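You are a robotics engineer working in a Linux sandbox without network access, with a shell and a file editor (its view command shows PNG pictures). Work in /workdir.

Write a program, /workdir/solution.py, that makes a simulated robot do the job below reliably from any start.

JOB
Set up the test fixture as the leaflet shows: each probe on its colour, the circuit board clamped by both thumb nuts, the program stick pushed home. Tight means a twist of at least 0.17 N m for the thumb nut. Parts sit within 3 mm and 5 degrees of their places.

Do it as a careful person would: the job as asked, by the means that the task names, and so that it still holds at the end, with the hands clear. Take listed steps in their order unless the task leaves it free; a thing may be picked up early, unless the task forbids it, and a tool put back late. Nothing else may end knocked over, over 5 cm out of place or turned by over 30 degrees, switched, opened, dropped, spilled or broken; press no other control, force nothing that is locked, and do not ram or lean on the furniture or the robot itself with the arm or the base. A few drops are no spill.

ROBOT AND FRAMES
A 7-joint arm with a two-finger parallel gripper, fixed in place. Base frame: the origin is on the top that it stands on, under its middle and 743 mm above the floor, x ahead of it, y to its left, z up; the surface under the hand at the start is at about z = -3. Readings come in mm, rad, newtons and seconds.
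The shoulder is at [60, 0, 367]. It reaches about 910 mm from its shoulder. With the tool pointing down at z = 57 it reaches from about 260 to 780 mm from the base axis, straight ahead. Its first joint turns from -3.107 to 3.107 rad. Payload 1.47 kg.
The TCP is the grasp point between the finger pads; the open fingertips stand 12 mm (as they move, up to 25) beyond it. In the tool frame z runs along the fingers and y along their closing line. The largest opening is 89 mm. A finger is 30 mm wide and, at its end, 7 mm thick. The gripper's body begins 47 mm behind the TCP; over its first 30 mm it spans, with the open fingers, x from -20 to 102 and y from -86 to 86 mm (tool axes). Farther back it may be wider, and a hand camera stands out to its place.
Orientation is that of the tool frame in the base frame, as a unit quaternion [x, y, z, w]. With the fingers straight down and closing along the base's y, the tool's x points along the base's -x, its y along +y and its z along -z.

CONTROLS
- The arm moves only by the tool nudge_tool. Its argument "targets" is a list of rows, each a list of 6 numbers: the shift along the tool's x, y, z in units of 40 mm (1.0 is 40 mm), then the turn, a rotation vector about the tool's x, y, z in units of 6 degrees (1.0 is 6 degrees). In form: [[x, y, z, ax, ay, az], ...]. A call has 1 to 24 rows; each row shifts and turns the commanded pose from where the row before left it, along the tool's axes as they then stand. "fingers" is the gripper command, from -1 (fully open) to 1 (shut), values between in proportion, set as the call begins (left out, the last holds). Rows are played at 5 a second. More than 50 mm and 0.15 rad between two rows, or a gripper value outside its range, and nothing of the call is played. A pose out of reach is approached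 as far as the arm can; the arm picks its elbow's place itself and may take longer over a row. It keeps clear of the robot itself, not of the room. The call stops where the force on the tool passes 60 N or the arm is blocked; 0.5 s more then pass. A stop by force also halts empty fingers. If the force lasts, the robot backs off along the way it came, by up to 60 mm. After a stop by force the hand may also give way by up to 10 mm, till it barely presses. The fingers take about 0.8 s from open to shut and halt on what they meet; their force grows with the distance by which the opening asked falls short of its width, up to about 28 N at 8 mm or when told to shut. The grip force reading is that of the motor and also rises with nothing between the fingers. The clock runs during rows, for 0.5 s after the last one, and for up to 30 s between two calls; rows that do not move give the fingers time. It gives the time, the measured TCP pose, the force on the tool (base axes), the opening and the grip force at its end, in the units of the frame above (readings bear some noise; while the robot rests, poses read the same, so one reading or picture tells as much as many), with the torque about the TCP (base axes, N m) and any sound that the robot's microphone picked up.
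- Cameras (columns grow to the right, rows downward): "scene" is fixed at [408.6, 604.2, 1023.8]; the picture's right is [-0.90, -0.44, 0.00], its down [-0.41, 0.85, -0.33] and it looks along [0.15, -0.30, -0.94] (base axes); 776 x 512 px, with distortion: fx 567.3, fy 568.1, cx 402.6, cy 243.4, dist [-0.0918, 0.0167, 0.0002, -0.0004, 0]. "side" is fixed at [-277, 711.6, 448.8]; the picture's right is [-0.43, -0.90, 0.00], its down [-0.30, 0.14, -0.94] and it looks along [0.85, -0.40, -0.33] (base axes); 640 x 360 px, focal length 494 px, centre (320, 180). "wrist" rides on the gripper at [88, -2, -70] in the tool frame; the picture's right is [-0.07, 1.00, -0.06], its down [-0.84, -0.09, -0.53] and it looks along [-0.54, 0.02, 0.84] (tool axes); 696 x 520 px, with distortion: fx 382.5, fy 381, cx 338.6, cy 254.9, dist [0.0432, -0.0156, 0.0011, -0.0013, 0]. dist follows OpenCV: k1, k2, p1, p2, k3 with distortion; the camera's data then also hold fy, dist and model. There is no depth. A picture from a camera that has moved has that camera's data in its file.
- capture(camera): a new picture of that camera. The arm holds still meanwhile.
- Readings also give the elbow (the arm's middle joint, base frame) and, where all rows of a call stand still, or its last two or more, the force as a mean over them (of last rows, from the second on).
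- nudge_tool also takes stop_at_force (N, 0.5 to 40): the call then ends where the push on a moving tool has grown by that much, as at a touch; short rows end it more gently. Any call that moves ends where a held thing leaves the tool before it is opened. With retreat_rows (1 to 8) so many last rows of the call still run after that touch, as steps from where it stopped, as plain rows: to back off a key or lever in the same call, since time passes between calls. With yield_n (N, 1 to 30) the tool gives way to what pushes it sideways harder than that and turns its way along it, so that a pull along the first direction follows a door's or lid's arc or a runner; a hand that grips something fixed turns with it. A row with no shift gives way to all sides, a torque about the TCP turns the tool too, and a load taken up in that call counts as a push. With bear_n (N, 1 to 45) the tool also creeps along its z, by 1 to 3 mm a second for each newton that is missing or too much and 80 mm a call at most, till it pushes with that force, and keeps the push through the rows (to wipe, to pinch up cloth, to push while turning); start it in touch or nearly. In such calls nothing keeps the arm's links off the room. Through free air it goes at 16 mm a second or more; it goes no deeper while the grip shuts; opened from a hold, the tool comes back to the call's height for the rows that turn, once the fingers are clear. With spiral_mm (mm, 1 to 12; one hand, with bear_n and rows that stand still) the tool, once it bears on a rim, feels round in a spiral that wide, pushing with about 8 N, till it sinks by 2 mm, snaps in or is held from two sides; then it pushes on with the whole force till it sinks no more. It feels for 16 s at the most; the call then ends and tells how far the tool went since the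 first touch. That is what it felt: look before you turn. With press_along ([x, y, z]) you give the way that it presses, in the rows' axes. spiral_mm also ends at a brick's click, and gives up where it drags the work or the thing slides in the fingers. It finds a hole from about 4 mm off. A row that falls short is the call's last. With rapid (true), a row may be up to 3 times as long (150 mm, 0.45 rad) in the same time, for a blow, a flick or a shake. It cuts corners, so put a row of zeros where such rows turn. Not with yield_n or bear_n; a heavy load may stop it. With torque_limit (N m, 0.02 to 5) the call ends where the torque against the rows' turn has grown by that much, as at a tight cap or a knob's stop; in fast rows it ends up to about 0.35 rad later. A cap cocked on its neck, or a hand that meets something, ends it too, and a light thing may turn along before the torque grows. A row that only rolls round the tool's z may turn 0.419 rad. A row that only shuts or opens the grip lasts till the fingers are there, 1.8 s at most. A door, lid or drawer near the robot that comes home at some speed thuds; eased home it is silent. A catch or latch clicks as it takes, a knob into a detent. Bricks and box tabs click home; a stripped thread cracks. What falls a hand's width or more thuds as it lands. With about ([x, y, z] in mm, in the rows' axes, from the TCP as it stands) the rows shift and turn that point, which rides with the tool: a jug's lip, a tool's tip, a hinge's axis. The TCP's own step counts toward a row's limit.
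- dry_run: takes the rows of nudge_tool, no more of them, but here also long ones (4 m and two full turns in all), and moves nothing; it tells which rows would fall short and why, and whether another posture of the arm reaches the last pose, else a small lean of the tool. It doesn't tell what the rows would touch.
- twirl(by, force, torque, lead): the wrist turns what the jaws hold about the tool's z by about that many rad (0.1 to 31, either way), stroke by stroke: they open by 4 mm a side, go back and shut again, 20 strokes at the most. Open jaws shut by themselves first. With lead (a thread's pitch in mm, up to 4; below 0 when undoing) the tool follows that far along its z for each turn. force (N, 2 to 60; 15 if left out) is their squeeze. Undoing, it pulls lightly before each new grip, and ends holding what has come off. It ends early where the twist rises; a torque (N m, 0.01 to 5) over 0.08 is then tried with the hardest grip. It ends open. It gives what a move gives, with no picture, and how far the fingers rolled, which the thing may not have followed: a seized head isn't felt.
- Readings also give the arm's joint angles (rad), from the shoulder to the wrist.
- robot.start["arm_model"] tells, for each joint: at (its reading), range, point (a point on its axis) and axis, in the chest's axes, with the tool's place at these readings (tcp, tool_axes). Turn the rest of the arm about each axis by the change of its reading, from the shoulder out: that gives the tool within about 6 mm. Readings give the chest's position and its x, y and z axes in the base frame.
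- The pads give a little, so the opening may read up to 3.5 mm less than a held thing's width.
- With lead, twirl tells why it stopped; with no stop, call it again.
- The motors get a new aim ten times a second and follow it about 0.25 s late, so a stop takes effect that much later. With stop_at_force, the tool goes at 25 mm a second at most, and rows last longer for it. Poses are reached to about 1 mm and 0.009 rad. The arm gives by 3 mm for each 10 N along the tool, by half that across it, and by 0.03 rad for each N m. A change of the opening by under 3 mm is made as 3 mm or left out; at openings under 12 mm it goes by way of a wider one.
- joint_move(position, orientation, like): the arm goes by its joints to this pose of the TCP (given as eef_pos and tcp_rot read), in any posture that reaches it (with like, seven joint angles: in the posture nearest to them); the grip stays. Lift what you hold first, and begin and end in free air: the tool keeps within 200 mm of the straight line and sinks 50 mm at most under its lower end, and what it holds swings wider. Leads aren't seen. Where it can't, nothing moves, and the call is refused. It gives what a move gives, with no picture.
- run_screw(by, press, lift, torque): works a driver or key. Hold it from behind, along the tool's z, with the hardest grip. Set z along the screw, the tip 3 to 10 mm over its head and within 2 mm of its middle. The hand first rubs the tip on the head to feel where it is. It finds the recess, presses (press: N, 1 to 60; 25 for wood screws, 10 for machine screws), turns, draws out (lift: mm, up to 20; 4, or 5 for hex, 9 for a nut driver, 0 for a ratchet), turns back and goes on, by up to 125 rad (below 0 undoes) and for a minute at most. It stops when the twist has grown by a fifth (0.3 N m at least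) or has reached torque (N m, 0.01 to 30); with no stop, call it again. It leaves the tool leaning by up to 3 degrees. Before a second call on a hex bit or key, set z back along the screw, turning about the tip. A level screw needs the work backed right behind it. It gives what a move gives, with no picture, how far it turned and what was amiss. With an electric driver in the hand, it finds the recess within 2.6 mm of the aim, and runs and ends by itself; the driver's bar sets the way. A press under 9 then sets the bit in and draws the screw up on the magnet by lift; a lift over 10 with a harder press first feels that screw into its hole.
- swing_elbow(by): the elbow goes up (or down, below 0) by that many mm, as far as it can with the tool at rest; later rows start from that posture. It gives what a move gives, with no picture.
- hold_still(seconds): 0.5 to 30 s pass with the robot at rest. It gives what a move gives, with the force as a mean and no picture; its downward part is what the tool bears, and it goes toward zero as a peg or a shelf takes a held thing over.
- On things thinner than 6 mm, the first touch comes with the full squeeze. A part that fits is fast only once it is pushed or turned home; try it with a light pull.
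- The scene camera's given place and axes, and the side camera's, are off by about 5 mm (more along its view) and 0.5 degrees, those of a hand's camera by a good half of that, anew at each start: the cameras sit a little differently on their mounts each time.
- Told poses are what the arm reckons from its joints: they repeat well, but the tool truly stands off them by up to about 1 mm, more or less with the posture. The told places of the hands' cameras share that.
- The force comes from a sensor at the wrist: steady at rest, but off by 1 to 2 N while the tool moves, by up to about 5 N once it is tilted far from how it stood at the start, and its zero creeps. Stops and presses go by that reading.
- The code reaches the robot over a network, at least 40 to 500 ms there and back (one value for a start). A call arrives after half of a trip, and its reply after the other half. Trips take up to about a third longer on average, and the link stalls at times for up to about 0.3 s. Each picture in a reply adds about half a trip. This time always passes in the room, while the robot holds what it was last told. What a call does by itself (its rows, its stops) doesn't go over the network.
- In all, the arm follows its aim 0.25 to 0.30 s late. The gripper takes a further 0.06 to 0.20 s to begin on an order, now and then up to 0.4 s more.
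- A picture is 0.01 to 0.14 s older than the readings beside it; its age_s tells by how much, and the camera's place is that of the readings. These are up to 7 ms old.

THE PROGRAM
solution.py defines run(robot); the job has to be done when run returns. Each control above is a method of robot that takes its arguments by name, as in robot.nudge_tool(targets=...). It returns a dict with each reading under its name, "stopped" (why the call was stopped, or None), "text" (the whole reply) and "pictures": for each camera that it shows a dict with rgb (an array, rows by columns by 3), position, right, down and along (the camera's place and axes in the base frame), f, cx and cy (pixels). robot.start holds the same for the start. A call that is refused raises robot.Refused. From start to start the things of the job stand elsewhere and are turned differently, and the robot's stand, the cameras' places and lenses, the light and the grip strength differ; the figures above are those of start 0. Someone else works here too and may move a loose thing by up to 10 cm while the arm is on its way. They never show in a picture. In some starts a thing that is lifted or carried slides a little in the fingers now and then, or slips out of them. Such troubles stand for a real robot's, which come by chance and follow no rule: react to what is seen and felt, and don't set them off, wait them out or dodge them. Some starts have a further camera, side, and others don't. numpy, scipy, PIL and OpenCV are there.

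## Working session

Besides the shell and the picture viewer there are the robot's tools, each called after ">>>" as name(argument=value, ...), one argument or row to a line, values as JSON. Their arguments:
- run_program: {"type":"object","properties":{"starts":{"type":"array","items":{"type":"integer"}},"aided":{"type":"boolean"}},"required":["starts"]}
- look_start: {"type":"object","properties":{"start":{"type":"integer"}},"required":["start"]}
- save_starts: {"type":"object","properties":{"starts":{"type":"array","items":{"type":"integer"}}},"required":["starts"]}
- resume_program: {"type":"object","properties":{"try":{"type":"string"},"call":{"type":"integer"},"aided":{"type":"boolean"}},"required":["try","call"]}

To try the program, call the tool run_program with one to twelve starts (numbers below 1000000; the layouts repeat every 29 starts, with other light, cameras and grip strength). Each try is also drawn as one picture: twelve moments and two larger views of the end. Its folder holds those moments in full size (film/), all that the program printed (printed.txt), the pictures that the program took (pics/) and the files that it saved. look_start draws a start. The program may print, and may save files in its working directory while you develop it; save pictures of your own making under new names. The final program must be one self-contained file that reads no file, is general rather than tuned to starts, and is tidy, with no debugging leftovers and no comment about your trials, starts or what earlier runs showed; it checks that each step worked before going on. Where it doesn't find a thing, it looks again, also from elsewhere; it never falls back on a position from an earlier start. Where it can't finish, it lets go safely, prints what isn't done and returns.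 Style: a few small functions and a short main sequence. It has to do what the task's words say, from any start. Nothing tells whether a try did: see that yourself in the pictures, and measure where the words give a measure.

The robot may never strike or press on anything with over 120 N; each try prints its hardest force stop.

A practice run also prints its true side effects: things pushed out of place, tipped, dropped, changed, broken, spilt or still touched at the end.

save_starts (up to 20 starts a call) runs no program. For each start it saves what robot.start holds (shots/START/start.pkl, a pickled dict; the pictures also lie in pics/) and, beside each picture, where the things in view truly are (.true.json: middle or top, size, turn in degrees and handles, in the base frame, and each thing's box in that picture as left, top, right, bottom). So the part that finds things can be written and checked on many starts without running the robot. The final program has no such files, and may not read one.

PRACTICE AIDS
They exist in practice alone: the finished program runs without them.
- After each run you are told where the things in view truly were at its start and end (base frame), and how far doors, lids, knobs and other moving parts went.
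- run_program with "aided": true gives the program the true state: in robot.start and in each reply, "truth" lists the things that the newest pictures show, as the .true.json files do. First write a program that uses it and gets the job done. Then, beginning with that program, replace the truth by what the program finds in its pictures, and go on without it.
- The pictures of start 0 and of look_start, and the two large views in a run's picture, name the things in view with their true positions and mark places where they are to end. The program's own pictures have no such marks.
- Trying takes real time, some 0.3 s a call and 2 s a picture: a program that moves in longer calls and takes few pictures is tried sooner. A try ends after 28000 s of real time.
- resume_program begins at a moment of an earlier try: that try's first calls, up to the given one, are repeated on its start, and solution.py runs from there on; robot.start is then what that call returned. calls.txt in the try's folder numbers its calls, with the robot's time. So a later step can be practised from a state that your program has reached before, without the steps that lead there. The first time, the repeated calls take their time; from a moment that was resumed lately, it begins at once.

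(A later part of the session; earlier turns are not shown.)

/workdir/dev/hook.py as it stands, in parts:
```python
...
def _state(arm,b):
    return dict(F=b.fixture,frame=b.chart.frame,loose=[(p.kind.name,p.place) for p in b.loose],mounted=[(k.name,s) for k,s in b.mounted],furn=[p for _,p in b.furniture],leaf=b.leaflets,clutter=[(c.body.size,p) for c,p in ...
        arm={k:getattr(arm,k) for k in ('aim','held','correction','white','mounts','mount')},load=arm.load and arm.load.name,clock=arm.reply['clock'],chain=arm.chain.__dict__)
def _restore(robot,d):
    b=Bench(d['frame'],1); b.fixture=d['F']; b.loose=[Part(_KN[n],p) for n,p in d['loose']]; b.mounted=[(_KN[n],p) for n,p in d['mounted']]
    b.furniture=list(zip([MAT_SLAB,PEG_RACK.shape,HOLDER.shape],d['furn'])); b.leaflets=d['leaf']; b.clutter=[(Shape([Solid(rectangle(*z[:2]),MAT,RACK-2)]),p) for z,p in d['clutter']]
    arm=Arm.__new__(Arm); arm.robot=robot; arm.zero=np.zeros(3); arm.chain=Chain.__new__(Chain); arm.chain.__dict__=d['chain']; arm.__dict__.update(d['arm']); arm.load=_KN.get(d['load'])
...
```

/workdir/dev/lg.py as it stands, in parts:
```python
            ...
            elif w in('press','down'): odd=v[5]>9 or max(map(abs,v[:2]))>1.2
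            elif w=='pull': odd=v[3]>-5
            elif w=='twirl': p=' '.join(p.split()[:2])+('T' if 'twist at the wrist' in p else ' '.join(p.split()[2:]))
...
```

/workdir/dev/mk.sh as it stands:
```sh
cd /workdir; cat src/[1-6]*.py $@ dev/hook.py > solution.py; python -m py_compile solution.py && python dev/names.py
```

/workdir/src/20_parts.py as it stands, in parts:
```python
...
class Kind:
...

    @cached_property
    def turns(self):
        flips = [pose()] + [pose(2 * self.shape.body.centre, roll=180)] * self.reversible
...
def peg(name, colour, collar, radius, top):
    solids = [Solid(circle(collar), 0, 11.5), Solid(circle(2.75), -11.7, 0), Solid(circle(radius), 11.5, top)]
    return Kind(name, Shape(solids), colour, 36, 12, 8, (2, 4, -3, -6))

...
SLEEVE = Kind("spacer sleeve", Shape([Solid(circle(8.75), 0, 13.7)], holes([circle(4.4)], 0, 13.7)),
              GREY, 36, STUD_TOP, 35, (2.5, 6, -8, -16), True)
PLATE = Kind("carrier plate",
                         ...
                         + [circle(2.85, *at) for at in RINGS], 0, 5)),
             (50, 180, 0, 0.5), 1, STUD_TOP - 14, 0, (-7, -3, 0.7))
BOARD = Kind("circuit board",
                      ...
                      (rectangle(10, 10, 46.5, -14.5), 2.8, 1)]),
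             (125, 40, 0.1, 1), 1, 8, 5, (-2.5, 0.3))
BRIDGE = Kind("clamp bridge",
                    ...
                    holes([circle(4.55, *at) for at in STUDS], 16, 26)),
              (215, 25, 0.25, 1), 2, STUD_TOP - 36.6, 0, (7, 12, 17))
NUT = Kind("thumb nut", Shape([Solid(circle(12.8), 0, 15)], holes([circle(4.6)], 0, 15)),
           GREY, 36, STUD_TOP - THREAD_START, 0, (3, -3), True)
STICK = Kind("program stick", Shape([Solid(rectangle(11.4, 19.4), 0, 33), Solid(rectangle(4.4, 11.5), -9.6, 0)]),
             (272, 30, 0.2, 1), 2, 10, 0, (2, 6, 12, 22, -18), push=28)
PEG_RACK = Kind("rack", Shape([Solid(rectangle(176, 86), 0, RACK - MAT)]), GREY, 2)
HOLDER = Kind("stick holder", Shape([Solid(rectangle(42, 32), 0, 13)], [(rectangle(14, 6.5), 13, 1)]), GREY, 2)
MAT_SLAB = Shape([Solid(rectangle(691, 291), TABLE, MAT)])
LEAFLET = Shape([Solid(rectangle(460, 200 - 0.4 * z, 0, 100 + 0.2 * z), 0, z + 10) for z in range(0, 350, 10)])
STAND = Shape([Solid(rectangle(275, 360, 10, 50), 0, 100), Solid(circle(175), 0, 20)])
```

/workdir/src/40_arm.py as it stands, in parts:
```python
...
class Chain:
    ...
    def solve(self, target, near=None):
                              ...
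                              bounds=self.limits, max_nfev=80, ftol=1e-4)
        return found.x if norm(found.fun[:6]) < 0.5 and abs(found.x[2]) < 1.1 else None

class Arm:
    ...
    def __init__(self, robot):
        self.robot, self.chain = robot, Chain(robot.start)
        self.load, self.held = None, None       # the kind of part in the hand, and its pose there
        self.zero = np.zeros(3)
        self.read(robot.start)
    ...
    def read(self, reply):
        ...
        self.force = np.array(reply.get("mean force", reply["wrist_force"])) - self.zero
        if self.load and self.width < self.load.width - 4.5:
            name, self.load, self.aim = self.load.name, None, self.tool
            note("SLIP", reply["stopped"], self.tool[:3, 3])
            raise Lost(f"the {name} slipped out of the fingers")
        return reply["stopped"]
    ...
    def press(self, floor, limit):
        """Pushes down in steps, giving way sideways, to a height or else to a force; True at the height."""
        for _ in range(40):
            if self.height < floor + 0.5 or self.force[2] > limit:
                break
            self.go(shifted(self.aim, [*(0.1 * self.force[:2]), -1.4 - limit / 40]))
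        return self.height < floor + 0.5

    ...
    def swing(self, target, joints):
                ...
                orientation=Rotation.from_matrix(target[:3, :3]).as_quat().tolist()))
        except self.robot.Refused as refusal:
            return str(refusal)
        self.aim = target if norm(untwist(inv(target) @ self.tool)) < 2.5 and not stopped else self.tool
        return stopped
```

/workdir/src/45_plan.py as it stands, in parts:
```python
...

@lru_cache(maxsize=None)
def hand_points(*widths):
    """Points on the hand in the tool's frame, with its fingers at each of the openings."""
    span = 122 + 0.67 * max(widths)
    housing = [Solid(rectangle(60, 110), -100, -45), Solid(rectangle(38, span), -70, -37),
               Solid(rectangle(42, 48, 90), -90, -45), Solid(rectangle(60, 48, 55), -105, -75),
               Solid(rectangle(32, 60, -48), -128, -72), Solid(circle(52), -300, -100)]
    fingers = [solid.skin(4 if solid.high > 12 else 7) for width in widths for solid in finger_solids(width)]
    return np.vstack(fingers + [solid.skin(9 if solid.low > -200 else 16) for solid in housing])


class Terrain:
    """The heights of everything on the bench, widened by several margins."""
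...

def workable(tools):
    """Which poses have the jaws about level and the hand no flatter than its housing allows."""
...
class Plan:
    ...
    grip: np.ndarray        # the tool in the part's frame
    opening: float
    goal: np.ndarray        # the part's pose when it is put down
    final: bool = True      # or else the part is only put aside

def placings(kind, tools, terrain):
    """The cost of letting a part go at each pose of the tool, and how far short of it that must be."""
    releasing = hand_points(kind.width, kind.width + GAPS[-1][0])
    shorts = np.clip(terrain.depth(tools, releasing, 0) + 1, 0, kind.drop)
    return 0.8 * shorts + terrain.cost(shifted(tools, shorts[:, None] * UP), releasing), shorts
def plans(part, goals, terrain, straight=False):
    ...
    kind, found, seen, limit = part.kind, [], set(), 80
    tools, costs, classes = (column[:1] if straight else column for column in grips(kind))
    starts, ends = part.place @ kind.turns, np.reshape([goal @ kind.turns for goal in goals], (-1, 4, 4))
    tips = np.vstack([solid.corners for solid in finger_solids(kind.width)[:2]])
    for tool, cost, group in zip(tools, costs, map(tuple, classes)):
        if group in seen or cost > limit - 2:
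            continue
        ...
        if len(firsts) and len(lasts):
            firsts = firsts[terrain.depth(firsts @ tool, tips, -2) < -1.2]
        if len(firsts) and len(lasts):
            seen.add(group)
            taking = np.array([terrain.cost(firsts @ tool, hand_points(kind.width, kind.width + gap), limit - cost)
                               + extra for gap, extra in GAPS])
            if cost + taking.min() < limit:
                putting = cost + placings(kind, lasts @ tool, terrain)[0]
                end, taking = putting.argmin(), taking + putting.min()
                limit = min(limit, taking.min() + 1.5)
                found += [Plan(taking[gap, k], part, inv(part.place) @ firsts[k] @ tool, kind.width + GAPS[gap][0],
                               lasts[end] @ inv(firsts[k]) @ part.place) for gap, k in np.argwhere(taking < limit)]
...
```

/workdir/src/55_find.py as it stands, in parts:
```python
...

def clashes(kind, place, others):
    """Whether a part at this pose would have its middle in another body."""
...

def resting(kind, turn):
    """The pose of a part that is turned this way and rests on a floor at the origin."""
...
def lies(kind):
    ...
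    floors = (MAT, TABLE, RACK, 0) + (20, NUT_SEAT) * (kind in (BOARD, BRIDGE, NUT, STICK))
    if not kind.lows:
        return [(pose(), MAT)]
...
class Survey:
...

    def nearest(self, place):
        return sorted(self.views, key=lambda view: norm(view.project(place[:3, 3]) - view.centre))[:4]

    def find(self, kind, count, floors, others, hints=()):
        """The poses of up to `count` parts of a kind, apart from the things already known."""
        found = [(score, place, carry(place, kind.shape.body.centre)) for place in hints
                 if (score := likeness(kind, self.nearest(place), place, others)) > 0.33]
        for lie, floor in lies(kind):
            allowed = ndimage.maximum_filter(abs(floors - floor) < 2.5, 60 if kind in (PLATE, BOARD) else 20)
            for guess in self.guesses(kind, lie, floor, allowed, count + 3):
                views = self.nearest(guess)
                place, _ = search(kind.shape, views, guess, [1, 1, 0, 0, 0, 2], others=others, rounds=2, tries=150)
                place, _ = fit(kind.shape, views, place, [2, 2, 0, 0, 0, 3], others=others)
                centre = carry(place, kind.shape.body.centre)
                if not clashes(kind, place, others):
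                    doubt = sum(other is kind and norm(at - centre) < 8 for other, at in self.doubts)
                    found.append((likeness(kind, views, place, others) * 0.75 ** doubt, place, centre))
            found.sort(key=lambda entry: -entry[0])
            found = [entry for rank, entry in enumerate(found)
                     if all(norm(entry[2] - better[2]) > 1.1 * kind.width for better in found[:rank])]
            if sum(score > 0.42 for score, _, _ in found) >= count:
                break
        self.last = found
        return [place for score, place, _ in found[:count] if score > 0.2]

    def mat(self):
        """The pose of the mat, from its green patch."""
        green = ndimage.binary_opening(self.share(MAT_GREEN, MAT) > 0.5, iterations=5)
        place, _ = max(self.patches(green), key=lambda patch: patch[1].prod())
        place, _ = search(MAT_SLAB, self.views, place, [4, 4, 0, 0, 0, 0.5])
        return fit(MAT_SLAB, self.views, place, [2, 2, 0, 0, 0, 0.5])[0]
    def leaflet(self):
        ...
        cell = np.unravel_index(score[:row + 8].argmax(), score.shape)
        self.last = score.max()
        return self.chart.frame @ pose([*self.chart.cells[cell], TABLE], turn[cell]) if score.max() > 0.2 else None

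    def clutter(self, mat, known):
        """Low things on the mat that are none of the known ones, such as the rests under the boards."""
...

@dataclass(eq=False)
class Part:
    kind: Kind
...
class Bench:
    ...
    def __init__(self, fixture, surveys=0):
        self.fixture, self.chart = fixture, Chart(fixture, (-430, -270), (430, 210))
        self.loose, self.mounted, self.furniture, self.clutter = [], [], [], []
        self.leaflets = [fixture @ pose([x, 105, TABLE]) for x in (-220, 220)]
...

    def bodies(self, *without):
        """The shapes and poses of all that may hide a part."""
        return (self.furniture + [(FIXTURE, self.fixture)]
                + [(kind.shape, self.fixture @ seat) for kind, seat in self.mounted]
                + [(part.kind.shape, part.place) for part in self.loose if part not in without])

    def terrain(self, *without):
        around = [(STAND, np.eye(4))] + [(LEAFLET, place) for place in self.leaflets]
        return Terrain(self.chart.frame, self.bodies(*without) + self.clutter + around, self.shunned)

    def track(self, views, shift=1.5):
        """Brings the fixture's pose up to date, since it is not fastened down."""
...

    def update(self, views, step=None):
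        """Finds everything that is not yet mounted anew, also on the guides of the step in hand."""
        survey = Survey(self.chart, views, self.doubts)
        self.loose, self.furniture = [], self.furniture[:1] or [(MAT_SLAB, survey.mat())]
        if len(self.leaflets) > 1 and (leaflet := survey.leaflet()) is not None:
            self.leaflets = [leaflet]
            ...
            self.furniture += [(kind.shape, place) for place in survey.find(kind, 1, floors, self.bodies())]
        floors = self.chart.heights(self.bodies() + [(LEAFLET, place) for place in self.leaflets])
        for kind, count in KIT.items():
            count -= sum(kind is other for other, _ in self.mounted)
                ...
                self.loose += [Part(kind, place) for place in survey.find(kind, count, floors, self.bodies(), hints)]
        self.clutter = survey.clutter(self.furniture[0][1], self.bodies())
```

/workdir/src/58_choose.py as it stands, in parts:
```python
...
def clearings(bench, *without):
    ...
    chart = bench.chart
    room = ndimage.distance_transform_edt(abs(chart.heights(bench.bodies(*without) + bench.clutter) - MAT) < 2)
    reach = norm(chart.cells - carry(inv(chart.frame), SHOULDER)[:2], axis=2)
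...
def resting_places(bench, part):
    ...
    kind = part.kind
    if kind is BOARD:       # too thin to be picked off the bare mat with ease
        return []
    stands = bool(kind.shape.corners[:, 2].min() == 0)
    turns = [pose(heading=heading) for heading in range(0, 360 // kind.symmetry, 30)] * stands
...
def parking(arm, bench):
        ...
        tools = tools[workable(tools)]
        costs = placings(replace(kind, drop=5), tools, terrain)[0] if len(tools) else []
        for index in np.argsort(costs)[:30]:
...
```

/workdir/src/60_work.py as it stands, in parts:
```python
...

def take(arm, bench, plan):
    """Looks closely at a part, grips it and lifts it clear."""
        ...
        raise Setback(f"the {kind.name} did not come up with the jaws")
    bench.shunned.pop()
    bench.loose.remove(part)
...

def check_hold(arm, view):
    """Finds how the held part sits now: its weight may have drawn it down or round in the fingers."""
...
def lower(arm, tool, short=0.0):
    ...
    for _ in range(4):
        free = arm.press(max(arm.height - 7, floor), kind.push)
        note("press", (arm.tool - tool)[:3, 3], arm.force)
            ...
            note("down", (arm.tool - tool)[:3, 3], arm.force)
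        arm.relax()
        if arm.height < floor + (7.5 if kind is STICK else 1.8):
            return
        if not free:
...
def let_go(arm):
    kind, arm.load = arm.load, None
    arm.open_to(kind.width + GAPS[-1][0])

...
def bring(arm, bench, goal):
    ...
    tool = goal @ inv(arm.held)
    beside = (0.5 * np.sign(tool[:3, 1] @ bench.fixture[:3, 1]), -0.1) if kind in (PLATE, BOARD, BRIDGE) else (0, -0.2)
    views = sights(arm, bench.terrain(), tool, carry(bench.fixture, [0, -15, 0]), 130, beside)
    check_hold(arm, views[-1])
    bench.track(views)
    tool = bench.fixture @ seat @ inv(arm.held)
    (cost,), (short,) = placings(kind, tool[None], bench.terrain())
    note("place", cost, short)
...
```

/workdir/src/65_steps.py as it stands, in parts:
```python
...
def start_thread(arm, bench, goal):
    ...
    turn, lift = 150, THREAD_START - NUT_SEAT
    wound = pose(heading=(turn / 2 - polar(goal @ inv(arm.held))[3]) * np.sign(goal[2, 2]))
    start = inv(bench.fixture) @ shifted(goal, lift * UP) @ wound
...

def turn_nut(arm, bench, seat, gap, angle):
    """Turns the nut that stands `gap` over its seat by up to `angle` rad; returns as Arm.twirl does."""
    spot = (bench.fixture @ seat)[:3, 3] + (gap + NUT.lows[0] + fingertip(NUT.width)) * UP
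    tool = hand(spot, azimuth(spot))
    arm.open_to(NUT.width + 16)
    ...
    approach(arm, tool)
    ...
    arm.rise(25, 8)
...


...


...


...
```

View /workdir/tmp/a.png

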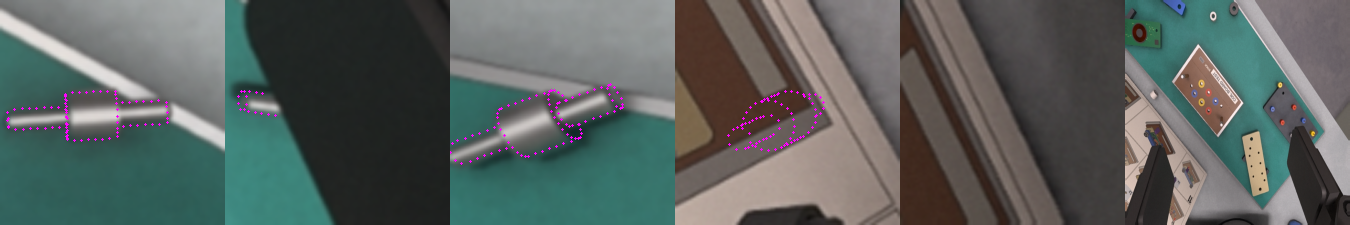

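```bash
cd /workdir && cp -r src tmp/src_016 && python - <<'E'
exec(open('dev/sub.py').read())
# ---- parts
cut('src/20_parts.py','@dataclass(eq=False)\nclass Kind','    @cached_property\n    def turns','''# A solid that the jaws may close on, the heights down to which the fingers may reach there (best first),
# how far the jaws are turned from the part's y axis, and the cost of holding it so.
Handle = namedtuple("Handle", "solid lows turn cost", defaults=(0, 0))


@dataclass(eq=False)
class Kind:
    """A kind of part. Its frame has z up as it sits in the fixture."""
    name: str
    shape: Shape
    colour: tuple           # hue, its tolerance, least and greatest saturation
    symmetry: int           # how many equal turns about z leave it the same
    entry: float = 0        # height over its seat at which it meets its guides
    drop: float = 0         # height over its seat from which it may be let go
    handles: tuple = ()
    reversible: bool = False

    @property
    def width(self):
        return self.shape.body.size[1]

''')
sub('src/20_parts.py','36, 12, 8, (2, 4, -3, -6))','36, 12, 8, (Handle(0, (2, 4, -3, -6)),))',
'35, (2.5, 6, -8, -16), True)','35, (Handle(0, (2.5, 6, -8, -16)),), True)',
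'0, (-7, -3, 0.7))','0, (Handle(0, (-7, -3, 0.7)),))',
'1, 8, 5, (-2.5, 0.3))','1, 8, 5, (Handle(0, (-2.8,)), Handle(1, (3.5,), 0, 9), Handle(1, (3.5,), 90, 9)))',
'0, (7, 12, 17))','0, (Handle(0, (7, 12, 17)),))',
'Shape([Solid(circle(12.8), 0, 15)], holes([circle(4.6)], 0, 15))','Shape([Solid(circle(12.6), 2.3, 14.7), Solid(circle(7), 0, 2.3)], [(circle(4.7), 14.7, 1)])',
'0, (3, -3), True)','0, (Handle(0, (3, -3)),))',
'0, (2, 6, 12, 22, -18), push=28)','0, (Handle(0, (2, 6, 12, 22, -18)), Handle(0, (2, 6, 12, 22, -18), 90, 1)))',
'LEAFLET = ','''RESTS = Shape([Solid(rectangle(10, 40, x, 75), MAT, MAT + 12) for x in (-275, -195)]
              + [Solid(rectangle(10, 36, x, 85), MAT, MAT + 12) for x in (205, 265)])       # in the mat's frame
LEAFLET = ''','PEG_RACK = ','SLABS = (PLATE, BOARD, BRIDGE)\nPEG_RACK = ')
# ---- arm
sub('src/40_arm.py','''        if self.load and self.width < self.load.width - 4.5:
''','''        if self.load and self.width < self.grip - 2.5:
''','''            raise Lost(f"the {name} slipped''','''            self.open_to(self.grip + 7)
            raise Lost(f"the {name} slipped''',
'''        self.load, self.held = None, None       # the kind of part in the hand, and its pose there
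''','''        self.load, self.held, self.grip = None, None, 0.0       # the held part's kind, pose and width
''','norm(found.fun[:6]) < 0.5 and abs(found.x[2]) < 1.1 else','norm(found.fun[:6]) < 0.5 and (abs(found.x[[2, 4]]) < [1.1, 1.7]).all() else',
'''        for _ in range(40):
            if self.height < floor + 0.5 or self.force[2] > limit:
                break
            self.go(shifted(self.aim, [*(0.1 * self.force[:2]), -1.4 - limit / 40]))
''','''        start = self.tool
        for _ in range(40):
            if self.height < floor + 0.5 or self.force[2] > limit:
                break
            sideways = 0.2 * self.force[:2] + 0.5 * (start - self.tool)[:2, 3]
            self.go(shifted(self.aim, [*sideways, -1.3 - limit / 40]))
''','Pushes down in steps, giving way sideways, to','Pushes straight down in steps, to',
'''        except self.robot.Refused as refusal:
            return''','''        except self.robot.Refused as refusal:
            note("refused", str(refusal)[:150], polar(self.tool), polar(target))
            return''','''        self.aim = target if norm''','''        if stopped or abs(self.joints - joints).max() > 0.4: note("swung", stopped, self.joints, joints)
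        self.aim = target if norm''')
# ---- planning
sub('src/45_plan.py','solid.skin(4 if solid.high > 12 else 7)','solid.skin(4 if solid.high > 12 else 6)','solid.skin(9 if solid.low > -200 else 16)','solid.skin(7 if solid.high > -60 else 9 if solid.low > -200 else 16)')
cut('src/45_plan.py','@lru_cache(maxsize=None)\ndef grips','def workable','''Grip = namedtuple("Grip", "cost tool width group")      # the tool in a part's frame; a group's grips are much alike


def handle_grips(kind, handle):
    """The grips that hold a part well enough by one of its handles."""
    body = kind.shape.solids[handle.solid]
    frame = pose(body.centre * [1, 1, 0], handle.turn)
    length, width, _ = abs(body.size @ frame[:3, :3]).round(1)
    half, tip = 0 if kind.symmetry > 2 else length / 2, fingertip(width)
    face = np.array(list(itertools.product(np.linspace(-half, half, 1 + int(half)), [0],
                                           np.linspace(body.low, body.high, 12))))
    choices = np.array(list(itertools.product(
        (0, 180)[:1 + (kind.symmetry == 1)], range(-180, 180, 5), range(len(handle.lows)), range(-44, 45))))
    side, tilt, rank, ahead = choices.T
    tools = twist(np.outer(side, np.eye(6)[5])) @ twist(np.outer(-tilt, np.eye(6)[4])) @ hand(tip * UP, 0)
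    tools[:, 0, 3] += ahead
    tools[:, 2, 3] += np.take(handle.lows, rank) + 15 * abs(np.sin(np.radians(tilt)))
    on_pad = carry(np.float32(inv(tools)), face)
    hold = np.clip(np.minimum(15 - abs(on_pad[..., 0]), tip - on_pad[..., 2]) / 4, 0, 1).mean(1)
    hold /= hold[tilt == 0].max()
    off_centre = carry(inv(tools), body.centre * UP)[:, 0] / max(16, half / 2.5)
    costs = handle.cost + 8 * np.maximum(1 - hold, 0) ** 2 + abs(tilt) / 25 + rank + off_centre ** 2
    usable = (hold > 0.07) & (carry(inv(frame @ tools), kind.shape.corners)[..., 2].min(1) > -30)
    return [Grip(costs[k], frame @ tools[k], width, (handle, *choices[k] // [1, 1, 1, 4])) for k in np.flatnonzero(usable)]


@lru_cache(maxsize=None)
def grips(kind):
    return sorted((grip for handle in kind.handles for grip in handle_grips(kind, handle)), key=lambda grip: grip.cost)


''')
sub('src/45_plan.py','''    opening: float
''','''    width: float
    opening: float
''','def placings(kind, tools, terrain):','def placings(tools, terrain, width, drop):','hand_points(kind.width, kind.width + GAPS[-1][0])','hand_points(round(width), round(width) + GAPS[-1][0])',
'+ 1, 0, kind.drop)','+ 1, 0, drop)',
'''    tools, costs, classes = (column[:1] if straight else column for column in grips(kind))
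''','','''    tips = np.vstack([solid.corners for solid in finger_solids(kind.width)[:2]])
    for tool, cost, group in zip(tools, costs, map(tuple, classes)):
''','''    for cost, tool, width, group in grips(kind)[:1 if straight else None]:
''','terrain.depth(firsts @ tool, tips, -2)','terrain.depth(firsts @ tool, tip_corners(width), -2)',
'hand_points(kind.width, kind.width + gap), limit - cost)\n                               + extra for','hand_points(width, width + gap), limit - cost) + extra\n                               for',
'placings(kind, lasts @ tool, terrain)[0]','placings(lasts @ tool, terrain, width, kind.drop)[0]','@ tool, kind.width + GAPS[gap][0],','@ tool, width, width + GAPS[gap][0],',
'class Terrain:','''@lru_cache(maxsize=None)
def tip_corners(width):
    return np.vstack([solid.corners for solid in finger_solids(width)[:2]])


class Terrain:''')
sub('src/58_choose.py','placings(replace(kind, drop=5), tools, terrain)','placings(tools, terrain, arm.grip, 5)','''    if kind is BOARD:       # too thin to be picked off the bare mat with ease
        return []
''','','bench.bodies(*without) + bench.clutter','bench.bodies(*without)')
# ---- finding
sub('src/55_find.py','if not kind.lows:','if not kind.handles:','def clashes(','''def contrast(kind, views, place):
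    """How much more of a part's colour shows inside its outline than just outside, up to 1."""
    inside, outside = [], []
    for view in views:
        corners = [view.project(carry(place, solid.corners)) for solid in kind.shape.solids]
        low, high = (np.clip(pick(np.vstack(corners), 0) + pad, 0, view.size).astype(int)
                     for pick, pad in ((np.min, -8), (np.max, 8)))
        if (high > low).all():
            window = np.s_[low[1]:high[1], low[0]:high[0]]
            mask, shown = np.ones_like(view.open_area[window]), view.open_area[window] > 0
            for points in corners:
                cv2.fillConvexPoly(mask, cv2.convexHull(np.rint(points - low).astype(np.int32)), 0)
            away, coloured = cv2.distanceTransform(mask, cv2.DIST_L2, 3), tinted(view.smooth[window], kind.colour)
            inside += coloured[shown & (away == 0)].tolist()
            outside += coloured[shown & (away > 2) & (away < 7)].tolist()
    return max(np.mean(inside) - np.mean(outside), 0) if inside and outside else 0


def clashes(''')
cut('src/55_find.py','    def nearest(','    def mat(','''    def nearest(self, place):
        return sorted(self.views, key=lambda view: norm(view.project(place[:3, 3]) - view.centre))[:4]

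    def merit(self, kind, place, others):
        """How sure it is that a part has this pose."""
        views, centre = self.nearest(place), carry(place, kind.shape.body.centre)
        doubt = sum(other is kind and norm(at - centre) < 8 for other, at in self.doubts)
        return (likeness(kind, views, place, others) + 0.2 * contrast(kind, views, place)) * 0.75 ** doubt

    def find(self, kind, count, floors, others, hints=()):
        """The poses of up to `count` parts of a kind, apart from the things already known."""
        found = [(score, place) for place in hints if (score := self.merit(kind, place, others)) > 0.4]
        for lie, floor in lies(kind):
            allowed = ndimage.maximum_filter(abs(floors - floor) < 2.5, 60 if kind in (PLATE, BOARD) else 20)
            for guess in self.guesses(kind, lie, floor, allowed & np.isfinite(floors), count + 4):
                views = self.nearest(guess)
                place, _ = search(kind.shape, views, guess, [1, 1, 0, 0, 0, 3], others=others, rounds=2, tries=150)
                place, _ = fit(kind.shape, views, place, [2, 2, 0, 0, 0, 3], others=others)
                if not clashes(kind, place, others):
                    found.append((self.merit(kind, place, others), place))
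            found = distinct(kind, found)
            if sum(score > 0.45 for score, _ in found) >= count:
                break
        self.last = found
        return [place for score, place in found[:count] if score > 0.24]

''')
cut('src/55_find.py','    def clutter(','@dataclass(eq=False)\nclass Part','\n')
cut('src/55_find.py','''        green = ndimage.binary_opening(self.share(MAT_GREEN''','        place, _ = search(MAT_SLAB','''        green = ndimage.binary_opening(self.share(MAT_GREEN, MAT) > 0.5, iterations=5).astype(np.uint8)
        patch = max(cv2.findContours(green, cv2.RETR_EXTERNAL, cv2.CHAIN_APPROX_SIMPLE)[0], key=cv2.contourArea)
        middle, _, angle = cv2.minAreaRect(patch)
        place = self.chart.frame @ pose([*(self.chart.low + middle), 0], (angle + 45) % 90 - 45)
''')
sub('src/55_find.py','def resting(','''def distinct(kind, found):
    """Scored poses, best first, without those that lie on or over a better one."""
    found = sorted(found, key=lambda pair: -pair[0])
    centres = [carry(place, kind.shape.body.centre) * [1, 1, 0.3] for _, place in found]
    return [pair for rank, pair in enumerate(found)
            if all(norm(centres[rank] - better) > 0.95 * kind.width for better in centres[:rank])]


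def resting(''','self.loose, self.mounted, self.furniture, self.clutter = [], [], [], []','self.loose, self.mounted, self.furniture = [], [], []',
' + self.clutter + around',' + around','        self.clutter = survey.clutter(self.furniture[0][1], self.bodies())\n','',
'''        self.loose, self.furniture = [], self.furniture[:1] or [(MAT_SLAB, survey.mat())]
''','''        mat = survey.mat()
        self.loose, self.furniture = [], [(MAT_SLAB, mat), (RESTS, mat)]
''','''        floors = self.chart.heights(self.bodies() + [(LEAFLET, place) for place in self.leaflets])
''','''        behind = self.chart.heights([(LEAFLET, place) for place in self.leaflets]) > TABLE
        floors = np.where(ndimage.maximum_filter(behind, 7), np.inf, self.chart.heights(self.bodies()))
''','        self.last = score.max()\n','',
'''    def bodies(self, *without):
        """The shapes and poses of all that may hide a part."""
        return (self.furniture + [(FIXTURE, self.fixture)]
                + [(kind.shape, self.fixture @ seat) for kind, seat in self.mounted]
                + [(part.kind.shape, part.place) for part in self.loose if part not in without])
''','''    def parts(self, *without):
        return ([(kind.shape, self.fixture @ seat) for kind, seat in self.mounted]
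                + [(part.kind.shape, part.place) for part in self.loose if part not in without])

    def bodies(self, *without):
        """The shapes and poses of all that may hide a part."""
        return self.furniture + [(FIXTURE, self.fixture)] + self.parts(*without)
''')
cut('src/55_find.py','    def track(','    def update(','''    def track(self, views):
        """Brings the fixture's pose up to date, since it is not fastened down."""
        place, score = self.fixture, 0
        for shift, tries in ((1.5, 700), (5, 2000), (14, 6000), (1.5, 700)):
            if score < 0.55:
                others = [(kind.shape, place @ seat) for kind, seat in self.mounted]
                found, _ = search(FIXTURE, views, place, [shift, shift, 0, 0, 0, shift / 3],
                                  others=others, rounds=6, tries=tries)
                found, agreed = fit(FIXTURE, views, found, [2, 2, 0.5, 0, 0, 1], others=others)
                if agreed > score + 0.03:
                    place, score = found, agreed
        note("fixture", untwist(inv(self.fixture) @ place)[[0, 1, 2, 5]], score)
        if score < 0.35:
            raise Lost("the fixture is not where it was")
        self.fixture = place

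''')
# ---- work
cut('src/60_work.py','def take(','def check_hold','''def look_closer(arm, bench, plan):
    """Brings a part's pose up to date from close by, with the hand turned to take it."""
    part, kind = plan.part, plan.part.kind
    centre, others = carry(part.place, kind.shape.body.centre), bench.bodies(part)
    arm.open_to(plan.width + 30)
    views = sights(arm, bench.terrain(), part.place @ plan.grip, centre, max(kind.shape.body.size))
    guesses = [part.place] + [part.place @ pose(2 * kind.shape.body.centre, roll=180)] * bool(
        kind in PEGS and lean_of(part.place) > 45)
    place, score = max((locate(kind, views, guess, others) for guess in guesses), key=lambda pair: pair[1])
    change = untwist(inv(part.place) @ place)
    note("seen", change, score, likeness(kind, views[-1:], place, others))
    if score < 0.28 or clashes(kind, place, bench.parts(part)):
        bench.doubts.append((kind, centre))
        raise Lost(f"the {kind.name} is not where it was seen")
    if len(views[-1].outline(kind.shape, place, others)[0]) > 30 and likeness(kind, views[-1:], place, others) < 0.12:
        raise Lost(f"the {kind.name} has been moved")
    part.place = place
    if norm(change[:3]) > 4 or norm(change[3:]) > 12:
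        raise Setback(f"the {kind.name} lies otherwise than planned for")


def take(arm, bench, plan):
    """Grips a part and lifts it clear, unless something heavy comes along."""
    look_closer(arm, bench, plan)
    part, tool = plan.part, plan.part.place @ plan.grip
    bench.shunned.append(tool)
    arm.open_to(plan.opening)
    arm.tare()
    approach(arm, tool)
    arm.open_to(0)
    note("grip", arm.width, arm.force)
    held = twist(untwist(inv(arm.tool) @ tool) * [1, 0, 1, 0, 1, 0]) @ inv(plan.grip)
    for lift in (0, 5, 11):
        if arm.rise(lift, 3, stop_at_force=15) or arm.force[2] < -3.5 * (lift > 0) - 99 * (not lift) or not -3.5 < arm.width - plan.width < 2:
            note("lift", lift, arm.width, arm.force)
            arm.go(tool, 2, stop_at_force=6)
            arm.open_to(plan.opening)
            raise Setback(f"the {part.kind.name} did not come up freely")
    note("weight", arm.force[2])
    bench.shunned.pop()
    bench.loose.remove(part)
    arm.load, arm.held, arm.grip, bench.vacated = part.kind, held, arm.width, part.place


''')
cut('src/60_work.py','    for lift in (0, 5, 11):','    bench.shunned.pop()','''    if not (-3.5 < arm.width - plan.width < 2 and not arm.rise(16, 4, stop_at_force=20) and arm.force[2] > -2.5):
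        note("lift", arm.width, arm.force, arm.reply["stopped"])
        arm.go(tool, 2, stop_at_force=8)
        arm.open_to(plan.opening)
        raise Setback(f"the {part.kind.name} did not come up freely")
    note("weight", arm.force[2])
''')
sub('src/60_work.py','''        note("lift", arm.width, arm.force, arm.reply["stopped"])
        arm.go(tool, 2, stop_at_force=8)
''','''        note("lift", arm.width, arm.force, arm.reply["stopped"])
        if arm.width > plan.width - 3.5:
            arm.go(tool, 2, stop_at_force=8)
''','floor), kind.push)','floor), 14 if kind is STICK else 8)','''    kind, arm.load = arm.load, None
    arm.open_to(kind.width + GAPS[-1][0])''','''    arm.load = None
    arm.open_to(arm.grip + GAPS[-1][0])''','placings(kind, tool[None], bench.terrain())','placings(tool[None], bench.terrain(), arm.grip, kind.drop)','in (PLATE, BOARD, BRIDGE)','in SLABS',
'(7.5 if kind is STICK','(8 if kind is STICK')
sub('src/65_steps.py','in (PLATE, BOARD, BRIDGE)','in SLABS','bench.track(views, 6)','bench.track(views)',
'pose(heading=(turn / 2 - polar(goal @ inv(arm.held))[3]) * np.sign(goal[2, 2]))','pose(heading=turn / 2 - polar(goal @ inv(arm.held))[3])',
'''    arm.relax()
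    return shifted(bench.fixture @ start,''','''    arm.relax()
    bench.fixture = shifted(bench.fixture, (arm.tool @ arm.held - bench.fixture @ start)[:3, 3] * [1, 1, 0])
    return shifted(bench.fixture @ start,''')
cut('src/65_steps.py','def turn_nut','def run_down','''def turn_nut(arm, bench, seat, gap, angle):
    """Turns the nut that stands `gap` over its seat by up to `angle` rad; returns as Arm.twirl does."""
    nut, terrain = shifted(bench.fixture @ seat, gap * UP), bench.terrain()
    tool = hand(nut[:3, 3] + grips(NUT)[0].tool[2, 3] * UP, azimuth(nut[:3, 3]))
    arm.open_to(NUT.width + 16)
    travel(arm, terrain, shifted(tool, 25 * UP))
    views = [arm.look()]
    seen, _ = search(NUT.shape, views, nut, [4, 4, 0, 0, 0, 0], rounds=5)
    seen, score = fit(NUT.shape, views, seen, [1, 1, 0, 0, 0, 0])
    note("nut", (seen - nut)[:3, 3], score)
    if score < 0.25:
        raise Lost("the thumb nut is not on its stud")
    tool = shifted(tool, (seen - nut)[:3, 3])
    approach(arm, shifted(tool, 15 * UP))
    approach(arm, tool)
    outcome = arm.twirl(angle)
    arm.rise(25, 8)
    travel(arm, terrain, shifted(tool, 25 * UP))
    return outcome


''')
cut('src/65_steps.py','def tighten','def push_home','''def tighten(arm, bench, _):
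    """Tightens the nuts in turn, until one is tight and the other then gives no more."""
    other_tight = False
    for stud in STUDS[::-1] * 4:
        rolled, tight = turn_nut(arm, bench, pose([*stud, NUT_SEAT]), 0, 6)
        if tight and other_tight and rolled < 0.3:
            return True
        other_tight = tight
    raise Setback("the thumb nuts did not come tight")


''')
sub('dev/hook.py',",clutter=[(c.body.size,p) for c,p in b.clutter]","","; b.clutter=[(Shape([Solid(rectangle(*z[:2]),MAT,RACK-2)]),p) for z,p in d['clutter']]","",
"b.furniture=list(zip([MAT_SLAB,PEG_RACK.shape,HOLDER.shape],d['furn']))","b.furniture=list(zip([MAT_SLAB,RESTS,PEG_RACK.shape,HOLDER.shape],d['furn'] if 'clutter' not in d else [d['frame']@pose([0,-63,0])]*2+d['furn'][1:]))")
sub('dev/lg.py',"            elif w=='pull'","            elif w=='weight': odd=v[0]<-1.5\n            elif w=='nut': odd=max(map(abs,v[:2]))>3 or v[3]<.4\n            elif w=='home': odd=max(map(abs,v[:3]))>1.5\n            elif w=='pull'")
E
sh dev/mk.sh; cat dev/det.py dev/pdet.sh dev/pl.py
```

```text
unused []
unused methods []
exec(open('/workdir/dev/env.py').read())
sys.path.insert(0,'/workdir/tmp'); from tab import things
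import re
LOG={}
_f=Survey.find
def find(s,kind,*a):
    t=time.time(); r=_f(s,kind,*a); LOG[kind.name]=([round(x[0],2) for x in s.last[:a[0]+1]],round(time.time()-t,1)); return r
Survey.find=find
ims=[];lab=[]
for r in [a for a in sys.argv[1:] if a[0]!='-']:
  for d in sorted(glob.glob('/workdir/runs/'+r)):
    r=d.split('/')[-1]; V=load(r); s=int(r.split('start')[1])
    ids=[i for i in range(len(V)) if 'survey' in V.L[i]['tag']][:8] or list(range(len(V)))[-8:]
    al=V[2:ids[-1]+1]; vs=al[-8:]
    for v in al: v.eye=v.told
    F,C=calibrate(al[1:],spot_fixture(al[0])[0])
    for v in al: v.eye=v.told@C
    t=time.time(); b=Bench(F); b.update(vs)
    bad=[]; errs=[]
    for th in things(s if s<40 else s%29):
        c=[(norm(carry(p.place,(p.kind.shape.corners.max(0)+p.kind.shape.corners.min(0))/2)-th['centre']),p) for p in b.loose if p.kind.name==th['name']]
        e,p=min(c,key=lambda x:x[0]) if c else (999,None); errs.append(e)
        if e>2.5 or abs(lean_of(p.place)-th['tilt']%180)>8: bad.append((th['name'],round(float(e),1),th['tilt'],p and round(lean_of(p.place)),carry(inv(F),th['centre']).astype(int).tolist()))
    print(r,'t',round(time.time()-t),'bad',bad,'furn',[untwist(inv(F)@p)[[0,1,5]].round(1).tolist() for _,p in b.furniture] if '-v' in sys.argv else len(b.furniture))
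    print('   ',' '.join(f"{k.split()[-1 if 'probe' not in k else 0][:4]}:{','.join('%d'%(100*x) for x in v[0])}"+(f'({v[1]})' if '-v' in sys.argv else '') for k,v in LOG.items()))
    pickle.dump(dict(F=F,loose=[(p.kind.name,p.place) for p in b.loose],furn=[p for _,p in b.furniture],leaf=b.leaflets,clutter=[(c.body.size,p) for c,p in b.clutter],cam=V.L[ids[-1]]['mount']@C,C=C),open(f'/workdir/tmp/bench{s}.pkl','wb'))
    L=[b.chart.layer(v,v.smooth,RACK) for v in vs]; im=sum(a*m[...,None] for a,m in L)/np.maximum(sum(m for a,m in L),1)[...,None]
    im=np.ascontiguousarray((255*(im/255)**.7).astype(np.uint8))
    for col,B in (((255,0,255),b.bodies()),((255,255,0),b.clutter),((255,0,0),[(Shape(LEAFLET.solids[:1]),l) for l in b.leaflets])):
        for sh,T in B:
            for so in sh.solids: cv2.polylines(im,[cv2.convexHull(np.rint(b.chart.index(carry(inv(F)@T,so.corners))).astype(np.int32))],True,col)
    ims.append(cv2.resize(im[::-1],None,fx=.8,fy=.8,interpolation=cv2.INTER_AREA)); lab.append(r)
for i,l in zip(ims,lab): cv2.imwrite(f'/workdir/tmp/det_{l.split("start")[1]}.png',i[...,::-1])
export OMP_NUM_THREADS=1 OPENBLAS_NUM_THREADS=1 OPENCV_FOR_THREADS_NUM=1
cd /workdir/runs; ls -d $@ | xargs -P2 -n1 python ../dev/det.py
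exec(open('/workdir/dev/env.py').read())
def getbench(s):
    d=pickle.load(open(f'/workdir/tmp/bench{s}.pkl','rb')); b=Bench(d['F']); K={k.name:k for k in KIT}
    b.loose=[Part(K[n],p) for n,p in d['loose']]; b.furniture=list(zip([MAT_SLAB,PEG_RACK.shape,HOLDER.shape],d['furn'])); b.leaflets=d['leaf']
    b.clutter=[(Shape([Solid(rectangle(*z[:2]),MAT,RACK-2)]),p) for z,p in d['clutter']]
    class R: start=pickle.load(open(f'/workdir/shots/{s%29}/start.pkl','rb'))
    return Arm(R),b
STEPS=[(k,pose([*RINGS[i],0])) for k,ii in ((RED,(0,4)),(YELLOW,(1,5)),(BLUE,(2,3))) for i in ii]+[(PIN,pose([*a,0])) for a in PIN_HOLES]+[(SLEEVE,pose([*a,0])) for a in STUDS]+[(PLATE,pose(14*UP)),(BOARD,pose(19*UP)),(BRIDGE,pose(20.6*UP))]+[(NUT,pose([*a,57])) for a in STUDS]+[(STICK,pose([*SOCKET,0],90))]
if __name__=='__main__':
  for s in map(int,sys.argv[1:]):
    arm,b=getbench(s); out=[]
    for kind,seat in STEPS:
        t=time.time()
        try: p=choose(arm,b,kind,b.fixture@seat)
        except Lost: p=None
        P=[]
        if p and not p.final:
            out.append(f"ASIDE({p.part.kind.name} {p.cost:.0f} {time.time()-t:.0f}s)"); p.part.place=p.goal; p=choose(arm,b,kind,b.fixture@seat)
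        nm=kind.name.split()[-1][:3]
        if p is None: out.append(f'{nm}:NONE/{len(P)}'); b.loose.remove(next(q for q in b.loose if q.kind is kind))
        else:
            a,c=polar(p.part.place@p.grip),polar(p.goal@p.grip); out.append(f'{nm}:{p.cost:.0f}'+(f'[{a[3]:.0f},{a[4]:.0f}>{c[3]:.0f},{c[4]:.0f} z{carry(p.goal@p.grip,finger_solids(kind.width)[0].corners)[:,2].min()-(b.fixture@seat)[2,3]:.0f} {time.time()-t:.0f}s]' if p.cost>8.5 else '')); b.loose.remove(p.part)
        b.mounted.append((kind,seat if kind is not NUT else shifted(seat,-10.4*UP)))
    print(s,' '.join(out))
```

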